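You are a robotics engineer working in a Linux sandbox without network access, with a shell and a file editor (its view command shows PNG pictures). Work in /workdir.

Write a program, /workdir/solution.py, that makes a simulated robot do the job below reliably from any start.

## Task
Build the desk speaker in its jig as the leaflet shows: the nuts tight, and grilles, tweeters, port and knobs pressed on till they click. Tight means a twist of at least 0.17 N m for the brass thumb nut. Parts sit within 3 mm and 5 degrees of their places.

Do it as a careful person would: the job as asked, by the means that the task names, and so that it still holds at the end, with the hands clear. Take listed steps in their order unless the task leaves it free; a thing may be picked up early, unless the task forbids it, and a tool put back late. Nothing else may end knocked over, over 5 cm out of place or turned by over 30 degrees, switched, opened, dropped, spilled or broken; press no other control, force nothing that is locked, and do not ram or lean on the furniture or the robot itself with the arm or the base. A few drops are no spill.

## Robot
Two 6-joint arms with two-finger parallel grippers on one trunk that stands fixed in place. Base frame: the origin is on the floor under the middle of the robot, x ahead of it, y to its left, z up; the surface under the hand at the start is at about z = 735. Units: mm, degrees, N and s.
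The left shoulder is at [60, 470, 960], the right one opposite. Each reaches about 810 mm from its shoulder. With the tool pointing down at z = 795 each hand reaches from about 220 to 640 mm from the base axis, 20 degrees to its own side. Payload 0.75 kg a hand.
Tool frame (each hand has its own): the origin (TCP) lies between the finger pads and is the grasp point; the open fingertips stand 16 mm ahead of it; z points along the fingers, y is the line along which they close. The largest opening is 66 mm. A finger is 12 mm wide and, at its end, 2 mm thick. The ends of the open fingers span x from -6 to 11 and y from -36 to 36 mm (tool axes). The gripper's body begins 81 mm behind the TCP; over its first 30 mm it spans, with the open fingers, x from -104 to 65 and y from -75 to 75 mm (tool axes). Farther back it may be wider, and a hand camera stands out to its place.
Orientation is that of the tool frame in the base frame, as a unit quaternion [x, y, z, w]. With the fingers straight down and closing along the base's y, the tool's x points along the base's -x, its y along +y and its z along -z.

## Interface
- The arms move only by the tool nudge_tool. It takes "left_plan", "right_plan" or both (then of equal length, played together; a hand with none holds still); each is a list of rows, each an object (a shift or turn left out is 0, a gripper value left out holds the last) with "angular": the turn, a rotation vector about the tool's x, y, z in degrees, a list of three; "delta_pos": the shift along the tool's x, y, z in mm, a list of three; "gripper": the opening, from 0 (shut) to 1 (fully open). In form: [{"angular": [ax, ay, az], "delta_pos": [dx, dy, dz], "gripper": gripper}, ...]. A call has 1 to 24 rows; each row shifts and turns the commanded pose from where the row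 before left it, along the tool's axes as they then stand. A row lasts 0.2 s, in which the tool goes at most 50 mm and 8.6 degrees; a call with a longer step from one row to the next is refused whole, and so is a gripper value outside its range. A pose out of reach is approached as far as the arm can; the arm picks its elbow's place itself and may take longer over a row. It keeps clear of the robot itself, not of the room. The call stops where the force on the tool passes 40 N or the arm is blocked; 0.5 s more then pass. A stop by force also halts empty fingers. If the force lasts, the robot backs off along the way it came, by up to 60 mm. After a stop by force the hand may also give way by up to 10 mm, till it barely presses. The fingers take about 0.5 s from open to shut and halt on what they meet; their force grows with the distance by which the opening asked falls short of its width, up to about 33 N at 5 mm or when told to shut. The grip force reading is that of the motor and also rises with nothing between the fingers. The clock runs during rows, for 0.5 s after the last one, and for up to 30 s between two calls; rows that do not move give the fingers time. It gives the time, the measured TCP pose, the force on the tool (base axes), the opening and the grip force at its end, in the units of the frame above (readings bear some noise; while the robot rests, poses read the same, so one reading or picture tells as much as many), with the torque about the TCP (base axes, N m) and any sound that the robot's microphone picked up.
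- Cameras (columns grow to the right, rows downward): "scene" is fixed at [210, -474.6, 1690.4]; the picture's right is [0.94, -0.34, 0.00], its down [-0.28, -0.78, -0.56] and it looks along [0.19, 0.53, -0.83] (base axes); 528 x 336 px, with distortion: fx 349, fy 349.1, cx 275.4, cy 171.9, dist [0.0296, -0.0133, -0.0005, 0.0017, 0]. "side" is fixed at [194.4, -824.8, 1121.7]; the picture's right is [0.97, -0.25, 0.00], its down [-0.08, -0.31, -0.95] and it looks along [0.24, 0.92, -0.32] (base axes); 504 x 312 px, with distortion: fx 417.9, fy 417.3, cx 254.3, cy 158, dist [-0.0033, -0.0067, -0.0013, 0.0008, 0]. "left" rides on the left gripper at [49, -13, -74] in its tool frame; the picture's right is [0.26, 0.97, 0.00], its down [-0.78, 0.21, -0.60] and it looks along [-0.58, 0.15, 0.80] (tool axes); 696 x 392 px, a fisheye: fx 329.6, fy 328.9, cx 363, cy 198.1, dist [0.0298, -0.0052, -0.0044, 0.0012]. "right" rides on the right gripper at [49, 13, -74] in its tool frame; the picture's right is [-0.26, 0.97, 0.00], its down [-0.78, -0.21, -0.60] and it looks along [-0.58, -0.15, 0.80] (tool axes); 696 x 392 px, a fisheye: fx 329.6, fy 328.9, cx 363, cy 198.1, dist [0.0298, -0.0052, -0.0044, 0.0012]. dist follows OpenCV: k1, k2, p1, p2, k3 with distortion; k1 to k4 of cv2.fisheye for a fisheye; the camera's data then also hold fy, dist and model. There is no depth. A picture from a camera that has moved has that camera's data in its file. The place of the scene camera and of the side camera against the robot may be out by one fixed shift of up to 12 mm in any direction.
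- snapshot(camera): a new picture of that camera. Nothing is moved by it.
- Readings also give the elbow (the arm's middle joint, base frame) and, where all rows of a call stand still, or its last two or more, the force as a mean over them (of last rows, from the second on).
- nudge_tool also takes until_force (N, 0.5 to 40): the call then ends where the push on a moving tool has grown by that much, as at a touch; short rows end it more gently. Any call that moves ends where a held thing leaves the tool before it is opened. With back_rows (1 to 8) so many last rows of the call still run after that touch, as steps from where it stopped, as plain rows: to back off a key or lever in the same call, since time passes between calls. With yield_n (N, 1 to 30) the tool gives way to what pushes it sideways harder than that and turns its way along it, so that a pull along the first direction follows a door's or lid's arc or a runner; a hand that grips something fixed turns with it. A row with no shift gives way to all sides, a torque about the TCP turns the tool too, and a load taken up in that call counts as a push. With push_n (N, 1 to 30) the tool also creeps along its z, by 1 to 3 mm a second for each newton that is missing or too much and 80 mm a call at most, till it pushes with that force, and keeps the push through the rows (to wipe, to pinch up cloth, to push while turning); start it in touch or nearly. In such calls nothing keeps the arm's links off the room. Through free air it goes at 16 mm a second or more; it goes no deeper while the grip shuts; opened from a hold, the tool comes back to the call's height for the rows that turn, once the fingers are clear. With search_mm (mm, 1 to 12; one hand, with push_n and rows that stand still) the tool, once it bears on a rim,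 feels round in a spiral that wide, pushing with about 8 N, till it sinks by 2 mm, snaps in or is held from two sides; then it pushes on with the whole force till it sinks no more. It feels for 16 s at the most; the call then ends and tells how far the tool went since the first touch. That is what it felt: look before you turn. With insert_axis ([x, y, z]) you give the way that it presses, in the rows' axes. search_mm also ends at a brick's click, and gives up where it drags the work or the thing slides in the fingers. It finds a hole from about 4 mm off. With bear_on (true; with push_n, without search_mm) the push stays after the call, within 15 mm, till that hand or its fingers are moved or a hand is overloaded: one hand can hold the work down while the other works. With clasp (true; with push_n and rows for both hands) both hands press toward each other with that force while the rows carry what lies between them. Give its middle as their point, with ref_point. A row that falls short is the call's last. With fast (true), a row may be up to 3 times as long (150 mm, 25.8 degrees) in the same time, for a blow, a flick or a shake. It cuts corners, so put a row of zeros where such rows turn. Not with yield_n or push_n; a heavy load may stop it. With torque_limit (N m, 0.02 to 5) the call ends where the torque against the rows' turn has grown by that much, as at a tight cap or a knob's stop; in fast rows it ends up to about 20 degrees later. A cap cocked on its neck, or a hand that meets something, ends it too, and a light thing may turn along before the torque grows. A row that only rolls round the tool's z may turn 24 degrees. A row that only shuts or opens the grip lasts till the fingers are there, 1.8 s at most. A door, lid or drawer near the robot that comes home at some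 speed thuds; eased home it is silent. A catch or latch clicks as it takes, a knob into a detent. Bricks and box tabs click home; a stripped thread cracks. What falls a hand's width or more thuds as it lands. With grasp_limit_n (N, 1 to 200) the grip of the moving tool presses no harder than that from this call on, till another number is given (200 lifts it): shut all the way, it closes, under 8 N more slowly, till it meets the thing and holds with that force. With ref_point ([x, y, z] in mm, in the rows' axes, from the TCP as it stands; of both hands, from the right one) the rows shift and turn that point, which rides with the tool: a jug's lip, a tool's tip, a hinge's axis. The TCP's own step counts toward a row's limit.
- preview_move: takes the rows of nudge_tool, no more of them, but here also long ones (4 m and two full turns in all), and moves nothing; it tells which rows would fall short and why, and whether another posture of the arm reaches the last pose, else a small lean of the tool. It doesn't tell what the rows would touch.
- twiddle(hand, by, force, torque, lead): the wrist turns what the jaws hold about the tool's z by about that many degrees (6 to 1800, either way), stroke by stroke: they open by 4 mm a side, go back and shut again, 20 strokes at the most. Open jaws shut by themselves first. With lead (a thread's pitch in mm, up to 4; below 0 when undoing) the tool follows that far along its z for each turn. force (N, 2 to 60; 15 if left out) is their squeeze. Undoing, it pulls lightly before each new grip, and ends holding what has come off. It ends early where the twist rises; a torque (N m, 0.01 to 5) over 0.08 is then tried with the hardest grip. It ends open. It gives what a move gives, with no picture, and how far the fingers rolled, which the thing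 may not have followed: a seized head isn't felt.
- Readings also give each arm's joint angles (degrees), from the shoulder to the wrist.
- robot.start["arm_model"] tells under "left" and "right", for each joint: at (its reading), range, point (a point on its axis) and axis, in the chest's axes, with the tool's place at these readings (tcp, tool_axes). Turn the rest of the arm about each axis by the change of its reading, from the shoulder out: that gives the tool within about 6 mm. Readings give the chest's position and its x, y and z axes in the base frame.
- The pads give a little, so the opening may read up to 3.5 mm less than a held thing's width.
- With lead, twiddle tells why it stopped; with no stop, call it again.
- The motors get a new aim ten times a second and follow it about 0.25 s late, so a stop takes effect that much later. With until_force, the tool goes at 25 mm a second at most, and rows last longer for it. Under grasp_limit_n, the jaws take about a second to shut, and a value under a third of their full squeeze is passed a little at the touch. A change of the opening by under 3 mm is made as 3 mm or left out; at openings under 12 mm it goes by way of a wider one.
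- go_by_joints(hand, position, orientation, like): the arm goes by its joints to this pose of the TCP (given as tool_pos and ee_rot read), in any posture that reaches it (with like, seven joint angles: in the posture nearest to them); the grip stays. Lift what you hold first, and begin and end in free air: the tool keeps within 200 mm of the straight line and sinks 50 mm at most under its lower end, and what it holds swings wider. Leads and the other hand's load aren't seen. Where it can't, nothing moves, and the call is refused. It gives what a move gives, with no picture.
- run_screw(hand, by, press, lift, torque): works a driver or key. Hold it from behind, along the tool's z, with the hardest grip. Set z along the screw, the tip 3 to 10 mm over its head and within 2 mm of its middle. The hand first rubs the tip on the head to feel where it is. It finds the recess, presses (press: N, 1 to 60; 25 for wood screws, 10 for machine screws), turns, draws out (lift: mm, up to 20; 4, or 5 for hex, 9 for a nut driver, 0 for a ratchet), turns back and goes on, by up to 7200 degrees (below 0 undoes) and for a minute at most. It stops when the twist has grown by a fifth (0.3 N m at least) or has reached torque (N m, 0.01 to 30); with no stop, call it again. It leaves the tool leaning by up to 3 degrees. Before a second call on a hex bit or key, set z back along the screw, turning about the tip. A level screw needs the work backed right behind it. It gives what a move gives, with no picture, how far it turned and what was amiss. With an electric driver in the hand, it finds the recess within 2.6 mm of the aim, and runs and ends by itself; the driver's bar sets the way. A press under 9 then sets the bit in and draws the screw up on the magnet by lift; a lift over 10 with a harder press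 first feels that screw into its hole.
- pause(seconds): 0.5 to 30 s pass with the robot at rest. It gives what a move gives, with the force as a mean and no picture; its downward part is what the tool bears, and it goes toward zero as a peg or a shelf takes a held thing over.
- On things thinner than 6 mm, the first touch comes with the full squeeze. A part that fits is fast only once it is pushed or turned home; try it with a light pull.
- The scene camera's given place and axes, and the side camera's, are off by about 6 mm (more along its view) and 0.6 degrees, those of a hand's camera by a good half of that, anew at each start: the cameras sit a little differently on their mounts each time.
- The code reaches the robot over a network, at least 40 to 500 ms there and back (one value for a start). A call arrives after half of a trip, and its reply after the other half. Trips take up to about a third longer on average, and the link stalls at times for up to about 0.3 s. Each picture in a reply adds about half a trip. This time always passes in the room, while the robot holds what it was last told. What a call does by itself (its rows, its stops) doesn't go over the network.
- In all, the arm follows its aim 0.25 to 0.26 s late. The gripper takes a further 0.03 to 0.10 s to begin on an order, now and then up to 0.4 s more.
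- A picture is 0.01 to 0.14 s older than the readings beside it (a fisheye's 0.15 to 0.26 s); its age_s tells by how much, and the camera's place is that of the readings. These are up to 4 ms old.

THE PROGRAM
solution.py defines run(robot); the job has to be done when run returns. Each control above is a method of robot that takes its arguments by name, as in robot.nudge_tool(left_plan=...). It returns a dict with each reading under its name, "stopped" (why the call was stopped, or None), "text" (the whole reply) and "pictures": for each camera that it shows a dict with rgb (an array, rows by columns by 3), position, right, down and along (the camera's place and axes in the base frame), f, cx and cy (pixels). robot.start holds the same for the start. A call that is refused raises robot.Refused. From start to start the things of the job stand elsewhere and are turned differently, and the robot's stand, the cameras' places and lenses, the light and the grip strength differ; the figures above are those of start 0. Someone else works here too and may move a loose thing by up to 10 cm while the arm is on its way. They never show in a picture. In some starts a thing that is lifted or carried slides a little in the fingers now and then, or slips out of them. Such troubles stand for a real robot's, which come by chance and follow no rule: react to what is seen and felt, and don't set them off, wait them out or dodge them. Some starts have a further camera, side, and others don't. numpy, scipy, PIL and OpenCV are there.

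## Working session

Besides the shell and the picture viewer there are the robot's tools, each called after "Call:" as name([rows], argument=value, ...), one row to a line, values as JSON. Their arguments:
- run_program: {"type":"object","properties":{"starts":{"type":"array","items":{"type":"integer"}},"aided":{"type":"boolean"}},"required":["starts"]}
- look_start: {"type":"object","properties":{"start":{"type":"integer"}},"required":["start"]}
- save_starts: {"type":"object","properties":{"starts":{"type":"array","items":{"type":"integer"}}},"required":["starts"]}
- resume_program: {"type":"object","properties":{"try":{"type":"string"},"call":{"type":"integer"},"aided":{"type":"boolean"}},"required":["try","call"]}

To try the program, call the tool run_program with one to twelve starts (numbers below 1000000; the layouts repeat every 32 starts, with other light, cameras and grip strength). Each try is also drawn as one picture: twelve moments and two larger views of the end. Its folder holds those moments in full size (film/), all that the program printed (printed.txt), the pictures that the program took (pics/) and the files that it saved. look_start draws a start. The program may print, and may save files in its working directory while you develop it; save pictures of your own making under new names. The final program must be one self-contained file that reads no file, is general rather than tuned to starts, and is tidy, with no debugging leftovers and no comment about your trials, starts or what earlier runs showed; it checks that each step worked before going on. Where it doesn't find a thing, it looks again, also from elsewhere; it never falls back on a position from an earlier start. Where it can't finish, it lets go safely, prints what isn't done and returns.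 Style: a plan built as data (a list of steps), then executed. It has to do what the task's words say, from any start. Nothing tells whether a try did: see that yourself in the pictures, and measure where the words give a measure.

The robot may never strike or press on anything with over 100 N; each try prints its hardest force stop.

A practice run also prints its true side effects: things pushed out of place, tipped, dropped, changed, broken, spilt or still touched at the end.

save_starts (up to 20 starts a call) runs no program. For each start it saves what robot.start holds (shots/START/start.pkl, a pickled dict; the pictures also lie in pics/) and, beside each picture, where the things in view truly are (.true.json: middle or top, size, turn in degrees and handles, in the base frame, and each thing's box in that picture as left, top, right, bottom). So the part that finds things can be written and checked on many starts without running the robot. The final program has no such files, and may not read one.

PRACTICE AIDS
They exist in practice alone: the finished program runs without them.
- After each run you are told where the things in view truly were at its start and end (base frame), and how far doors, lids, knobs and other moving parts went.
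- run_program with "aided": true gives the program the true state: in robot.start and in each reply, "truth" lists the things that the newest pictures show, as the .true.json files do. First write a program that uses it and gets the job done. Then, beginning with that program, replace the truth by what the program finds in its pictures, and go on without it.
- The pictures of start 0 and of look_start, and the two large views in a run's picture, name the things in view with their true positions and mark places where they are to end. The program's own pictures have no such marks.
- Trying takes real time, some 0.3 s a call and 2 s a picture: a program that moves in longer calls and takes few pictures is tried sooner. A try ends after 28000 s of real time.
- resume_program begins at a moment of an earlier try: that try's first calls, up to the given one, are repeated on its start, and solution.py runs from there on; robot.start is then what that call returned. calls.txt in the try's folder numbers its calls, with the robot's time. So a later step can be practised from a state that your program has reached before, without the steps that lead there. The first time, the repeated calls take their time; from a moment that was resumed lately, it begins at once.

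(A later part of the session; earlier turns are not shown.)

```bash
cd /workdir; wc -l src/*; cat src/k_hand.py
```

```text
   103 src/a_base.py
   169 src/b_shape.py
   157 src/c_view.py
   204 src/d_models.py
   166 src/e_kin.py
    90 src/f_find.py
   266 src/g_arms.py
   209 src/h_bench.py
   183 src/i_plan.py
   101 src/i_sweep.py
   226 src/j_move.py
   212 src/k_hand.py
   338 src/l_work.py
    44 src/m_run.py
  2468 total


# ---------------------------------------------------------------------------------------------
# Taking a part, and feeling it into its seat
# ---------------------------------------------------------------------------------------------

CAUGHT = 2.4  # a part that stays this far above where it was sent has caught on something
SCRUB_FORCE, SCRUB_DRAG = 2.6, 2.0
WALL_FORCE = 0.35
LONGEST_DESCENT = 24.0  # of the open fingers, before it is checked that nothing is in their way
PRESSED_IN = 1.8  # by this much the readings take a hand to be too low after it has pressed
LANES = (0, 1.5, 0, -1.5, -3, -1, 1, 3, 1, -2)


class Handler(Scout):
    @property
    def held(self):
        """The pose of the held part."""
        return self.arms.tool(self.hold.side) @ inv(self.hold.G)

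    @property
    def foot(self):
        """The middle of the held part's underside, in tool axes."""
        return inv(self.hold.G)[:3, 3]

    def height_over(self, T):
        return (self.held - T)[2, 3]

    def felt(self, target):
        """The target, shifted level to under the held part."""
        return shifted(target, (self.held - target)[:3, 3] * (1, 1, 0))

    def carry(self, T, speed, rest=2):
        self.arms.go(self.hold.side, T @ self.hold.G, speed, rest=rest)

    def settle(self, T):
        """Brings the held part over a pose more closely than one move does."""
        aim = T
        for _ in range(4):
            self.carry(aim, CREEP)
            miss = (T - self.held)[:3, 3] * (1, 1, 0)
            trace("settle", twist_between(T, self.held, T[:3, 3]))
            if np.linalg.norm(miss) < 0.6:
                return
            aim = shifted(aim, 0.4 * miss)

    def grasp(self, part, hold, goal):
        """Brings the open fingers down to a pose and shuts them on the part. Tells whether they hold it."""
        arms, kind, side, width = self.arms, part.kind, hold.side, hold.grip.width
        clear = (arms.tool(side) - goal)[2, 3]
        for height in np.linspace(clear, 0, int(clear / LONGEST_DESCENT) + 2)[1:]:
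            arms.go(side, lifted(goal, height), 2 * CREEP, rest=2)
            miss = (inv(lifted(goal, height)) @ arms.tool(side))[:3, 3]
            trace("down", miss)
            if miss[2] < (-6 if height else -4):
                arms.rise(side, clear - height + 7)
                return False
        arms.play(Motion(arms, side).grip(0), grasp_limit_n=kind.squeeze)
        trace("shut", arms.width(side), arms.reply[side + "_grip_force"], (inv(goal) @ arms.tool(side))[:3, 3])
        if not 0.6 * width < arms.width(side) < width + 3:
            self.open_and_rise(side, max(width, arms.width(side)) + RELEASE_SLACK, clear + 7)
            return False
        self.hold, hold.G = hold, hold.G @ pose(miss * (1, 0, 1))
        arms.load[side], arms.gripped[side] = (kind.weight, apply(inv(hold.G), kind.middle)), arms.width(side)
        return True

    def pick(self, part, leg):
        arms, hold, kind, side = self.arms, leg.hold, part.kind, leg.hold.side
        part.T = part.T @ leg.first_turn
        found = self.sight(self.look_over(part, hold), part, 30, 6.0)
        if found:
            self.close_in(side, lifted(part.T @ hold.G, kind.height - hold.grip.point[2] + 8), hold.grip.width + PICK_SLACK)
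            found = not kind.round or self.sight(arms.look(side), part, 10, 2.0)
        if not (found and self.grasp(part, hold, part.T @ hold.G)):
            self.bench.awkward.append(part.T @ hold.G)
            raise Lost("the fingers did not get hold of it" if found else "it is not where it was")
        hold.G, hold.planned = leg.last_turn @ hold.G, leg.last_turn @ hold.planned
        arms.rise(side, 25)

    def open_and_rise(self, side, opening, height):
        """Eases off whatever the hand bears, opens it and lifts it clear."""
        arms = self.arms
        arms.unload(side)
        here = arms.tool(side)
        motion = Motion(arms, side).to(here).rest(1).grip(opening)
        arms.play(motion.through(sum(paced(arms.path(side, here, lifted(here, height)), GENTLE), [])))

    def let_go(self, part):
        hold, part.T, self.hold = self.hold, self.held, None
        top = max(part.T[2, 3] + part.kind.height, self.bench.relief(part).top_under(part.T[:3, 3]))
        self.open_and_rise(hold.side, hold.grip.width + RELEASE_SLACK,
                           top + 10 - apply(self.arms.tool(hold.side), TIP)[2])

    def feed(self, target, floor, free=()):
        """Lowers the held part by steps to a height over a pose, with long ones through the free heights.

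        Tells whether it got there without catching."""
        while True:
            height = self.height_over(target)
            stride = min(14, height - free[0]) if free and free[0] + 4.5 < height < free[1] else 4.5
            height = max(floor, height - stride)
            self.carry(lifted(target, height), max(CREEP, stride / 2))
            trace("feed", height, twist_between(target, self.held, target[:3, 3]))
            if self.height_over(target) > height + CAUGHT:
                return False
            if height == floor:
                return True

    def scrub(self, target, radius, lanes=LANES):
        """Rubs the held part about on what it has caught on. Tells whether it sank.

        The arm is stiff only toward its shoulder, so the strokes go that way while their lane drifts aside."""
        side, caught = self.hold.side, self.height_over(target)
        self.arms.play(Motion(self.arms, side).to(lifted(target, caught) @ self.hold.G, -SCRUB_FORCE * UP, self.foot).rest(2))
        trace("lean", twist_between(target, self.held, target[:3, 3]))
        if self.height_over(target) < caught - 2:
            return True
        out = unit((target[:3, 3] - SHOULDER[side]) * (1, 1, 0))
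        aside = np.cross(UP, out)
        lane, bias = (self.held - target)[:3, 3] @ aside, 0.0
        for count, goal in enumerate(lanes):
            motion = Motion(self.arms, side)
            turn = upright(0, 0, 0, np.degrees(1.2 / radius) * np.sin(2.4 * count) if radius else 0)
            for row in range(9):
                way = (-1) ** (count + row // 3)
                swing = way * (2 * (row % 3) - 1) / 3 * (1.6 + 0.12 * count)
                T = shifted(target, swing * out + (bias + lane + (goal - lane) * (row + 1) / 9) * aside + caught * UP)
                motion.to(T @ turn @ self.hold.G, way * SCRUB_DRAG * out - SCRUB_FORCE * UP, self.foot)
            self.arms.play(motion)
            offset = (self.held - target)[:3, 3]
            trace("scrub", goal, offset @ aside, offset @ out, offset[2], twist_between(target, self.held, target[:3, 3])[3:])
            if offset[2] < caught - 2:
                return True
            lane, bias = goal, np.clip(bias + 0.6 * (goal - offset @ aside), -4, 4)
        return False

    def work_down(self, kind, target, floor, enough, free=()):
        """Feeds the held part down, scrubbing where it catches above the height that is enough.

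        Gives the pose that it then is over, or None where it doesn't go on."""
        for _ in range(6):
            if self.feed(target, floor, free) or self.height_over(target) <= enough:
                return target
            if not self.scrub(target, 0 if kind.round else kind.radius, () if kind is DIVIDER else LANES):
                break
            target = self.felt(target)
        return None

    def line_up(self, part, step):
        """Brings the held part to just over its first touch. Gives the pose that it is to be let go at, as seen."""
        seen = None
        for _ in range(4):
            view = self.arms.look(self.hold.side)
            self.see_held(view, part)
            fit = self.see_host(view)
            if fit and (seen is None or fit.count > seen.count / 2):
                seen = fit
            if seen is None:
                raise Trouble("the cabinet does not show")
            ready = lifted(seen.T @ step.release @ step.slant.pose(), step.entry + 6)
            miss = twist_between(self.held, ready, ready[:3, 3])
            trace("line up", miss)
            if np.linalg.norm(miss[:2]) < 3 and -8 < miss[2] < 2.5 and np.linalg.norm(miss[3:]) < 2.0:
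                break
            self.carry(ready, GENTLE, rest=3)
        return seen.T @ step.release

    def dip(self, part, step, target):
        """Puts the part's lowest corner in, brings that up to the walls, and rights the part about it.

        Gives the seat's pose as felt, or None where the corner doesn't go in."""
        slant, depth = step.slant, step.entry - step.slant.depth
        if slant is SQUARE:
            return target
        if self.work_down(part.kind, target @ slant.pose(), depth, depth + CAUGHT) is None:
            return None
        off_wall = unit(target[:3, :3] @ slant.shift)
        aside = np.cross(UP, off_wall)
        target = shifted(target, apply(self.held - target @ slant.pose(), slant.corner) @ aside * aside)
        trace("corner in", twist_between(target @ slant.pose(), self.held, apply(target, slant.corner) + depth * UP))
        poses = [lifted(target @ slant.pose(*shares), depth) @ self.hold.G for shares in slant.righting]
        self.arms.play(Motion(self.arms, self.hold.side).through(poses, -WALL_FORCE * off_wall, self.foot).rest(2))
        trace("dipped", twist_between(target, self.held, target[:3, 3] + depth * UP))
        return self.felt(target)

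    def insert(self, part, step):
        """Works the held part down into its seat, with a new look for each try. Gives the seat's pose as seen."""
        for _ in range(3):
            aimed = self.line_up(part, step)
            target = self.dip(part, step, aimed)
            if target is not None:
                target = self.work_down(part.kind, target, -2.0, min(6.5, 0.55 * step.entry), (8, step.entry - 7))
            if target is not None:
                return aimed
            self.back_out(aimed, step)
        raise Trouble("it does not go in")

    def back_out(self, target, step):
        self.arms.rise(self.hold.side, step.entry + 12 - self.height_over(target), 2 * CREEP, rest=3)

    def square(self, part):
        """Levels a divider in the grip, and feels how far it stands out, by pressing its edge on the cabinet's end wall."""
        hold, side = self.hold, self.hold.side
        hold.G = turned(hold.G, hold.planned[:3, :3] @ hold.G[:3, :3].T, apply(hold.G, PINCH))
        wall = self.bench.cabinet @ pose((0, MIRROR[side] * END_WALL, RIM))
        self.travel(side, lifted(wall, 18) @ hold.G, part)
        self.feed(wall, -16.0, (6, 30))
        self.arms.press(side, (9,), PINCH, 8 * wall[:3, 0])
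        trace("squared", twist_between(wall, self.held, wall[:3, 3]))
        if abs(self.height_over(wall)) < 18:
            hold.G = lifted(hold.G, self.height_over(wall) + PRESSED_IN)
        self.arms.rise(side, 20)
```

```bash
cd /workdir; cat src/l_work.py; cat src/m_run.py; cat tmp/devtail.py
```

```text
# ---------------------------------------------------------------------------------------------
# Fixing the parts
# ---------------------------------------------------------------------------------------------

GRIP_PRESSES, TIP_PRESSES = (11, 17), (14, 22, 28, 33)
THREAD_LEAD, THREAD_BEGINS = 0.85, 6.1
BEARING_TWIST, LEAST_TWIST, TIGHT_TWIST = 0.1, 0.23, 0.31
SLOT_AIMS = (0, 2, -2, 4, -4)
FAR_END_LOW = pose(R=rot_y(1))  # pushed near its other end, a divider can't jam that way round
PAD_TOP, PAD_GAP, PAD_SLACKS = 23.5, 49.5, (1.2, 1.3, 1.5, 1.7, 2.0, 2.4, 2.8)
SWEEP_SPEED = 6.0
MOST_TRIES, MOST_SWEEPS = 9, 5


def sits(kind, seat, T, slack, most_turn=5.0):
    """Whether a part at T counts as in its seat, as far as one picture can tell."""
    twist = twist_between(seat, T, apply(seat, kind.middle))
    aside, turn, tilt = (np.linalg.norm(twist[axes]) for axes in ([0, 1], [3, 4, 5], [3, 4]))
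    return aside < slack and abs(twist[2]) < 3.7 and turn < most_turn and np.radians(tilt) * kind.radius < 5


class Builder(Handler):
    def set_down(self, part, step):
        self.see_held(self.arms.look(self.hold.side), part)
        target = self.bench.cabinet @ step.seat
        self.feed(target, -3.5, (4, 40))
        target = self.felt(target)
        self.let_go(part)
        part.T = target

    def sweep(self, part, step):
        """Lowers the amplifier into the lane and pushes along it, as long as the hand keeps up."""
        arms, side, cabinet = self.arms, self.hold.side, self.bench.cabinet
        self.see_held(arms.look(side), part)
        if not self.feed(cabinet @ step.release, SWEEP_HEIGHT, (18, RIM + 20)):
            raise Trouble("it does not get down behind the cabinet")
        runs = np.linspace(0, step.length, int(step.length / SWEEP_SPEED) + 2)[1:]
        for stage in np.array_split(runs, len(runs) // 7 + 1):
            poses = [cabinet @ step.along(run, SWEEP_HEIGHT) for run in stage]
            ran = arms.play(Motion(arms, side).through([T @ self.hold.G for T in poses]).rest(1))
            lag = step.way * (poses[-1] - self.held)[1, 3]
            trace("sweep", stage[-1], twist_between(poses[-1], self.held, poses[-1][:3, 3]), arms.reply[side + "_force"])
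            if not ran or lag > SWEEP_GAP:
                break
        self.carry(shifted(self.held, -SWEEP_GAP * step.way * cabinet[:3, 1]), 2 * CREEP, rest=0)
        arms.rise(side, 30)

    def find_seated(self, part, step, hold):
        """Looks at a part that has been let go. Gives its seat's pose and its own as they show."""
        part.T, hold.G = self.bench.cabinet @ step.seat, hold.planned
        seen = self.see_seated(self.look_over(part, hold), part, step.seat)
        if seen is None:
            raise Lost("it is not in its seat")
        return seen

    def check(self, part, step, hold):
        if not sits(part.kind, *self.find_seated(part, step, hold), step.slack):
            raise Trouble("it sits askew")

    def leave(self, part, step):
        """Lets the part go, and makes sure that it sits in its seat."""
        hold = self.hold
        self.let_go(part)
        self.check(part, step, hold)

    def lay_in(self, part, step):
        self.insert(part, step)
        self.leave(part, step)

    def bed_down(self, part, step):
        """Lays a pad in. Nothing guides it, so it is shifted by its top till it lies true."""
        hold, lean, allowance = self.hold, step.release[:3, :3], np.zeros(3)
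        cramped = np.clip((abs(hold.pitch) - 14) / 10, 0, 1)  # slanting fingers are wider between the walls
        self.settle(self.insert(part, step))
        self.let_go(part)
        for count, slack in enumerate(PAD_SLACKS):
            seat, T = self.find_seated(part, step, hold)
            if sits(PAD, seat, T, slack, 3.5):
                return
            allowance -= (count > 0) * np.clip((T - seat)[:3, 3], -3, 3) * (0.5, 0.5, 0)
            hold.G = lifted(hold.planned, PAD_TOP + cramped - hold.grip.point[2])
            goal = turned(T @ hold.G, lean, apply(T @ hold.G, TIP))
            self.close_in(hold.side, lifted(goal, 14), PAD_GAP - 1.5 * cramped)
            if self.grasp(part, hold, goal):
                self.arms.rise(hold.side, 4.5, CREEP)
                self.settle(shifted(seat, allowance) @ pose((0, 0, 4.5), lean))
                self.let_go(part)
        self.check(part, step, hold)

    def enter_slots(self, part, step, aimed):
        """Gets a divider's ends into their slots, the near one first. Gives how many are in, and the seat's pose."""
        target = self.dip(part, step, aimed)
        if target is None:
            return 0, aimed
        if not self.feed(target, step.entry - 17):
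            return 1, target
        self.see_swing(self.arms.look(self.hold.side), part, target @ inv(step.seat))
        far_end = apply(inv(target) @ self.held, -step.slant.corner)
        trace("far end", far_end)
        return 1 + (far_end[2] < step.entry - 9), target

    def slide_in(self, part, step):
        """Slides a divider down its slots. After a catch it is levelled anew, and aimed otherwise."""
        hold, catches = self.hold, [0, 0]
        for _ in range(MOST_TRIES):
            aimed = self.line_up(part, step)
            near, far = (SLOT_AIMS[count % len(SLOT_AIMS)] for count in catches)
            aim = turned(pose((0, near, 0)), rot_z(np.degrees(far / part.kind.size[0])), step.slant.corner)
            ends, target = self.enter_slots(part, step, aimed @ aim)
            if ends == 2:
                self.work_down(part.kind, target @ FAR_END_LOW, -2.0, 8, (8, step.entry - 22))
                trace("slide from", self.height_over(target))
                return self.leave(part, step)
            catches[ends] += 1
            trace("catches", catches)
            self.back_out(aimed, step)
            self.square(part)
            self.travel(hold.side, step.approach(self.bench.cabinet) @ hold.G, part)
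        raise Trouble("it does not go in")

    def click_in(self, part, step):
        """Pushes the part home in the grip, or else with the fingertips on its rim."""
        arms, side = self.arms, self.hold.side
        snaps = arms.snaps
        self.insert(part, step)
        R = arms.tool(side)[:3, :3]
        corner = TIP + np.array([TIP_HALF_WIDTH * np.clip(-R[2, 0] / 0.1, -1, 1), 0, 0])
        top = pose(apply(self.held, part.kind.level * UP) - R @ corner, R)
        snapped = arms.snaps > snaps or arms.press(side, GRIP_PRESSES, self.foot)
        self.let_go(part)
        if snapped:
            return
        trace("unsnapped", arms.play(Motion(arms, side).rest(2)), self.see_seated(arms.look(side), part, step.seat))
        for _ in range(2):
            arms.go(side, lifted(top, 5), GENTLE, opening=part.kind.rim, rest=1)
            arms.go(side, lifted(top, -2.5), CREEP, rest=1)
            trace("on top", twist_between(top, arms.tool(side), apply(top, corner)), arms.width(side))
            snapped = arms.press(side, TIP_PRESSES, corner)
            arms.rise(side, 15)
            arms.anchor(side)
            if snapped:
                return
        raise Trouble("it does not click")

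    def swing(self, motion, T, start, end, force=NO_FORCE):
        """Adds the rows that turn the hand clockwise about a nut at T, from one angle to another."""
        def path(s):
            return T @ upright(0, 0, 0, -start - s * (end - start)) @ self.hold.G
        speed = 22 - 0.2 * abs(self.hold.pitch)
        return motion.through(sum(paced(path, TRAVEL, speed), []), force, self.foot)

    def drop_on(self, step, target):
        """Lets the nut fall the last bit: one that is held jolts the cabinet as the stud centres it."""
        arms, hold = self.arms, self.hold
        self.settle(lifted(target, step.entry + 2.5))
        arms.unload(hold.side)
        arms.play(Motion(arms, hold.side).grip(hold.grip.width + 3.5))
        hold.G = hold.planned
        self.carry(lifted(target, THREAD_BEGINS), CREEP)
        arms.play(Motion(arms, hold.side).grip(0))
        trace("dropped", twist_between(target, self.held, target[:3, 3]), arms.width(hold.side))

    def start_thread(self, part, step):
        """Sets the nut on its stud, rubs it about in case it stands on the top, and turns it. Gives its seat's pose."""
        arms, side = self.arms, self.hold.side
        target = self.line_up(part, step)
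        self.drop_on(step, target)
        self.scrub(target, 0, LANES[:4])
        T = lifted(self.felt(target), self.height_over(target))
        arms.play(self.swing(Motion(arms, side, True), T, 0, self.hold.stroke, -SCRUB_FORCE * UP).rest(2))
        trace("first stroke", self.hold.stroke, twist_between(target, self.held, target[:3, 3]), arms.twist(side))
        return self.felt(target)

    def regrip(self, T, angle):
        """Opens the fingers and turns them back round the nut, by way of the free air after a stop."""
        arms, side, opening = self.arms, self.hold.side, self.hold.grip.width + PICK_SLACK
        if not arms.anchored[side]:
            arms.play(Motion(arms, side).grip(opening))
            arms.rise(side, 20)
            arms.anchor(side)
            self.carry(lifted(T, 20), TRAVEL)
            self.carry(T, 2 * CREEP, rest=3)
        else:
            arms.play(self.swing(Motion(arms, side, True).grip(opening), T, angle, 0).rest(2))

    def tighten(self, T, idle):
        """Turns the nut on by small steps in the hardest grip, as long as it may be bearing.

        idle: the twist that the wrist reads on a free nut. Gives the angle, and the most twist beyond that."""
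        arms, side, stroke = self.arms, self.hold.side, self.hold.stroke
        for squeeze in (NUT.squeeze, FULL_SQUEEZE):
            arms.play(Motion(arms, side).grip(0), grasp_limit_n=squeeze)
        angle, twist, most = 0.0, 0.0, 0.0
        while arms.anchored[side] and most < TIGHT_TWIST and angle < (stroke if most > BEARING_TWIST else min(50, stroke)):
            angle += 4 if twist > BEARING_TWIST else 10
            if arms.play(Motion(arms, side).to(T @ upright(0, 0, 0, -angle) @ self.hold.G).rest(1)):
                twist = arms.twist(side) - idle
            most = max(most, twist)
            trace("tighten", angle, arms.twist(side) - idle, twist_between(T, self.held, T[:3, 3]), arms.width(side))
        return angle, most

    def nut_rise(self, part, seat):
        """How much higher than thought the nut stands on its stud, as far as one picture is to be believed."""
        seen = self.see_seated(self.arms.look(self.hold.side), part, seat)
        if seen and distance(*seen) > 7:
            self.let_go(part)
            raise Lost("it has fallen off its stud")
        return 0.7 * (seen[1] - seen[0])[2, 3] if seen else 0

    def screw_on(self, part, step):
        """Runs the nut down stroke by stroke in a light grip. Near the end each stroke begins by tightening.

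        Where the fingers slip before the full twist, the least one will do once three strokes have reached it."""
        arms, hold, side, stroke = self.arms, self.hold, self.hold.side, self.hold.stroke
        seat, angle, idle, twists = self.start_thread(part, step), stroke, [], []
        height, hold.G = self.height_over(seat), hold.planned
        arms.unload(side)
        for count in range(5000 // stroke):
            self.regrip(lifted(seat, height), angle)
            if count % (450 // stroke) == 0:
                height += self.nut_rise(part, lifted(step.seat, height))
            T, angle, twist = lifted(seat, np.clip(height, 0, step.entry)), 0, 0
            if len(idle) > 2 and (height < 2 or count * stroke > 2600):
                angle, twist = self.tighten(T, np.median(idle))
            twists.append(twist)
            if twist >= TIGHT_TWIST or np.sum(np.array(twists) >= LEAST_TWIST) >= 3:
                return self.let_go(part)
            if angle < stroke and arms.anchored[side]:
                motion = self.swing(Motion(arms, side, True).grip(0), T, angle, stroke, -SCRUB_FORCE * UP * (height > 5))
                if arms.play(motion.rest(2), grasp_limit_n=NUT.squeeze):
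                    idle.append(arms.twist(side))
                angle = stroke
                trace("stroke", height, arms.twist(side), twist_between(seat, self.held, seat[:3, 3]), arms.width(side))
            if arms.width(side) < 0.6 * hold.grip.width:
                self.let_go(part)
                raise Lost("it is not on its stud")
            height = max(0, height - THREAD_LEAD * stroke / 360)
        self.let_go(part)
        raise Trouble("it does not get tight")

    def choose(self, step, parts):
        """The part that suits a step best, and its first carry."""
        seat = self.bench.cabinet @ step.seat
        part, leg = min(((part, Planner(self.bench, part).first_leg(step)) for part in parts),
                        key=lambda pair: pair[1].cost + distance(pair[0].T, seat) / 300)
        if leg.hold is None:
            raise Trouble(f"the {step.kind.name} is out of reach")
        trace("LEG", step.kind.name, leg.cost, leg.step.finish, leg.hold.side, leg.hold.pitch, leg.hold.stroke, part.T[:3, 3],
              yaw_and_tilt(part.T @ leg.first_turn @ leg.hold.G)[0], (self.bench.cabinet @ leg.step.seat)[:3, 3],
              yaw_and_tilt(self.bench.cabinet @ leg.step.release @ leg.last_turn @ leg.hold.G)[0])
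        return part, leg

    def put_back(self, part, T):
        """Takes the held part back to where it was picked up."""
        self.travel(self.hold.side, lifted(T, 25) @ self.hold.G, part)
        self.see_held(self.arms.look(self.hold.side), part)
        self.work_down(part.kind, T, -3.5, 6)
        self.let_go(part)
        part.T = T

    def put_down(self):
        """Lowers what a hand may still hold till it rests, and lets it go there."""
        if self.hold:
            self.feed(shifted(self.held, -self.height_over(upright(0, 0, TABLE)) * UP), -3.5)
            hold, self.hold = self.hold, None
            self.open_and_rise(hold.side, hold.grip.width + RELEASE_SLACK, 40)

    def attempt(self, part, leg):
        """One carry. A part that doesn't go in, or has served as a tool, is put back."""
        self.pick(part, leg)
        source = part.T @ inv(leg.last_turn)
        try:
            self.travel(leg.hold.side, leg.step.approach(self.bench.cabinet) @ leg.hold.G, part)
            getattr(self, leg.step.finish)(part, leg.step)
        except Lost:
            raise
        except Trouble:
            if self.hold:
                self.bench.awkward.append(self.bench.cabinet @ leg.step.release @ leg.hold.planned)
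                self.put_back(part, source)
            raise
        if self.hold:
            self.put_back(part, source)

    def recover(self, part):
        """Finds a part again that is no longer where it was thought to be."""
        near = (self.held if self.hold else part.T)[:3, 3]
        if self.hold and self.arms.gripped[self.hold.side]:
            with suppress(Lost):
                self.put_down()
        self.hold = None
        self.bench.parts.remove(part)
        return self.look_for(part.kind, near)

    def perform(self, step):
        """Does a step, trying again with the same part where something goes wrong. Gives the part."""
        parts, self.bench.awkward = self.bench.loose(step.kind) or [self.look_for(step.kind)], []
        for _ in range(MOST_TRIES):
            part, leg = self.choose(step, parts)
            parts = [part]
            try:
                self.attempt(part, leg)
                if leg.step is step:
                    return part
            except Trouble as trouble:
                trace("LOST" if isinstance(trouble, Lost) else "TROUBLE", step.kind.name, trouble)
                if isinstance(trouble, Lost) or self.hold:
                    parts = [self.recover(part)]
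        raise Trouble(f"the {step.kind.name} could not be brought to its place")

    def prepare(self, plan):
        """Bares the battery, and sweeps out what lies behind the cabinet, where the fingers would not get at them."""
        bench = self.bench
        if step := uncovering(bench):
            self.perform(step)
            bench.find_parts([self.look_along(side) for side in SIDES])
        for _ in range(MOST_SWEEPS):
            step = best_sweep(bench, plan)
            if step is None:
                break
            trace("SWEEP", step.way, yaw_of(step.seat), step.seat[:2, 3], step.length, [(part.kind.name, T[:2, 3].round().tolist()) for part, T in step.loads.items()])
            self.perform(step)
            bench.parts = [part for part in bench.parts if part not in step.loads]
            bench.find_parts([self.look_along(side) for side in SIDES])
        self.bench.awkward = []

    def fit(self, step):
        self.bench.mark_fitted(self.perform(step), step.seat)

    def withdraw(self):
        """Takes both hands clear."""
        with suppress(Trouble):
            self.put_down()
        for side in SIDES:
            with suppress(Trouble):
                self.travel(side, parking(side), rest=0)


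# ---------------------------------------------------------------------------------------------
# The plan, in the leaflet's order
# ---------------------------------------------------------------------------------------------

# The fingers have room beside the battery only while they lean away from the near wall.
LEANING = Slant((18.5, 0, 0), (0, 15, 0), (-0.7, 0, 0))
# A pad is let fall the last bit, from a hand that leans away from the divider.
PAD_RELEASES = {s: Slant((0, 0, 0), (-4 * s, 0, 0), (0, 0, 12)) for s in SIGNS}
TO_THE_WALL = [(1, 0.5), (1, 0), (1, -0.2), (0.85, -0.2), (0.7, -0.3)]
BATTERY_CORNER = Slant((18.5, 33, 0), (-4, 0, 0), (-2, -3, 0), 5,
                       TO_THE_WALL + [(0.55, -0.4), (0.4, -0.5), (0.2, -0.5), (0, -0.5)])
# A divider's far end swings to and fro as it comes down, to find its slot.
DIVIDER_CORNER = Slant((-60.4, 0, 0), (0, -8, 0), (2.5, 0, 0), 11,
                       TO_THE_WALL + [(0.6 - 0.6 * row / 16, -0.6, 2 * np.sin(row * np.pi / 4)) for row in range(17)])

PLAN = [
    Step(BATTERY, (-26, 0, FLOOR), 7.5, "lay_in", release=LEANING, slant=BATTERY_CORNER, hover=(0, 0, 28)),
    Step(AMPLIFIER, (31, 0, FLOOR), 9.0, "lay_in", hover=(-3, 0, 28)),
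    Step(DIVIDER, (0, -42, FLOOR), 61.0, "slide_in", slant=DIVIDER_CORNER, stop=(0, 42, FLOOR)),
    Step(DIVIDER, (0, 42, FLOOR), 61.0, "slide_in", slant=DIVIDER_CORNER),
    *[Step(PAD, (0, s * 84.5, FLOOR), 49.0, "bed_down", release=PAD_RELEASES[s]) for s in (-1, 1)],
    Step(BAFFLE, (0, 0, RIM), 20.0, "lay_in", hover=(36, 0, 28), slack=8),
    *[Step(NUT, (x, y, FACE), 8.3, "screw_on", hover=(0, 0, 22)) for x, y in STUDS],
    *[Step(DRIVER, (-18, y, FACE - 21), 21.0, "lay_in") for y in (78, -78)],
    *[Step(GRILLE, (-18, y, FACE), 9.0, "click_in") for y in (78, -78)],
    Step(PORT, (-26, 0, FACE - 35.4), 35.4, "click_in"),
    *[Step(TWEETER, (38, y, FACE - 10.5), 10.5, "click_in") for y in (78, -78)],
    *[Step(KNOB, (39, y, FACE + 1), 10.0, "click_in") for y in (16, -16)],
]


def run(robot):
    builder, left = Builder(robot), list(PLAN)
    try:
        builder.survey()
        builder.prepare(PLAN)
        while left:
            builder.fit(left[0])
            left.pop(0)
    except Trouble as trouble:
        print(f"Stopped: {trouble}. Not fitted: {', '.join(step.kind.name for step in left)}.")
    builder.withdraw()


# ---- development only ----
import pickle as _pickle, traceback as _traceback, time as _time
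np.set_printoptions(suppress=True, precision=2, linewidth=250)
_LOG, _STATE = [], {"calls": 0, "time": 0.0, "file": None}


def _short(x):
    if isinstance(x, (float, np.floating)): return "%.2f" % x
    if isinstance(x, np.ndarray): return "[" + " ".join("%.1f" % v if abs(v) >= 10 else "%.2f" % v for v in x.ravel()) + "]"
    if isinstance(x, tuple): return "(" + " ".join(map(_short, x)) + ")"
    return str(x)


def trace(*a):
    if _STATE["file"] is None: _STATE["file"] = open("trace.txt", "w")
    print("%d %.0fs" % (_STATE["calls"], _STATE["time"]), *map(_short, a), file=_STATE["file"], flush=True)


def trace_fit(tag, view, things, others=()):
    im = (255 * (np.clip(view.image, 0, 255) / 255.) ** .8 * np.where(view.free, 1, .8)[..., None]).astype(np.uint8)[..., ::-1]
    z = cv2.warpAffine(im, np.array([[2, 0, 0], [0, 2, 0]], float), (1392, 784), flags=cv2.INTER_CUBIC)
    for sh, T in things:
        rows, st = sh.seen(view, T, [o for o in others if o[1] is not T], most=5000)
        if not len(rows): continue
        px, n = view.normals(apply(T, rows[:, :3]), rows[:, 3:6] @ T[:3, :3].T); off, m = view.edge_offsets(px, n, st, 2)
        for p, o, k in zip(px, off, m):
            cv2.circle(z, tuple(np.rint(p * 32).astype(int)), 18, (0, 255, 0) if abs(o) < 1 and k > .02 else (255, 0, 255), -1, cv2.LINE_AA, 4)
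    cv2.imwrite("o%04d_%s.jpg" % (_STATE["calls"], tag), z, [cv2.IMWRITE_JPEG_QUALITY, 85])
    _LOG.append(dict(fit=tag, call=_STATE["calls"], side=view.side, q=view.q, cam=view.T, tool=view.tool, poses=[T for _, T in things]))


class _Proxy:
    def __init__(self, robot):
        self._robot, self.start, self.Refused = robot, robot.start, robot.Refused
        _LOG.append(dict(start=self._slim(robot.start)))

    @staticmethod
    def _slim(r):
        r = dict(r)
        if r.get("pictures"): r["pictures"] = {c: {k: v for k, v in p.items() if k != "rgb"} for c, p in r["pictures"].items()}
        return r

    def __getattr__(self, name):
        def call(**kw):
            _STATE["calls"] += 1
            if _STATE["time"] > _STATE.get("limit", 2900): raise RuntimeError("time limit")
            try: r = getattr(self._robot, name)(**kw)
            except self.Refused as e:
                trace("REFUSED", name, str(e)[:200]); _LOG.append(dict(name=name, kw=kw, refused=str(e))); raise
            _STATE["time"] = r.get("time", _STATE["time"])
            _LOG.append(dict(name=name, kw=kw, reply=self._slim(r)))
            odd = [l for l in r["text"].split("\n") if l and not (l.startswith(("left_", "right_", "chest", "time", "stops so far")) or "joints allow" in l)]
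            if name != "snapshot" and (odd or r.get("stopped")): trace("SAID", name, r.get("stopped"), " | ".join(odd)[:420])
            return r
        return call


_FULL = list(PLAN)


def _variant_short():
    _STATE["limit"] = 900


def _variant_feed():
    def drop_on(self, step, target):
        self.settle(lifted(target, step.entry + 2.5))
        self.feed(target, 3.0)
        trace("dropped", twist_between(target, self.held, target[:3, 3]), self.arms.width(self.hold.side))
    Builder.drop_on = drop_on


def _run(robot):
    builder = Builder(robot)
    builder.survey()
    try: builder.prepare(_FULL)
    except Trouble as trouble:
        print(trouble); trace("FAILED prepare", trouble)
        with suppress(Trouble): builder.put_down()
    for step in PLAN:
        try:
            builder.fit(step)
        except Trouble as trouble:
            print(trouble); trace("FAILED", step.kind.name, trouble)
            with suppress(Trouble): builder.put_down()
    builder.withdraw()


def run(robot):
    global PLAN
    key = tuple(round(v) for v in robot.start["left_tool_pos"])
    near = [k for k in _STEPS if np.abs(np.subtract(k, key)).max() < 3] or [k for k in _STEPS if k == (0, 0, 0)]
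    if near:
        PLAN = [PLAN[i] for i in _STEPS[near[0]][0]]
        for name in _STEPS[near[0]][1]: globals()['_variant_' + name]()
    began = _time.time()
    try: _run(_Proxy(robot))
    except Exception: print(_traceback.format_exc()[-900:])
    finally:
        print("robot %.0f s, real %.0f s, %d calls" % (_STATE["time"], _time.time() - began, _STATE["calls"]))
        _pickle.dump(_LOG, open("log.pkl", "wb"))
```

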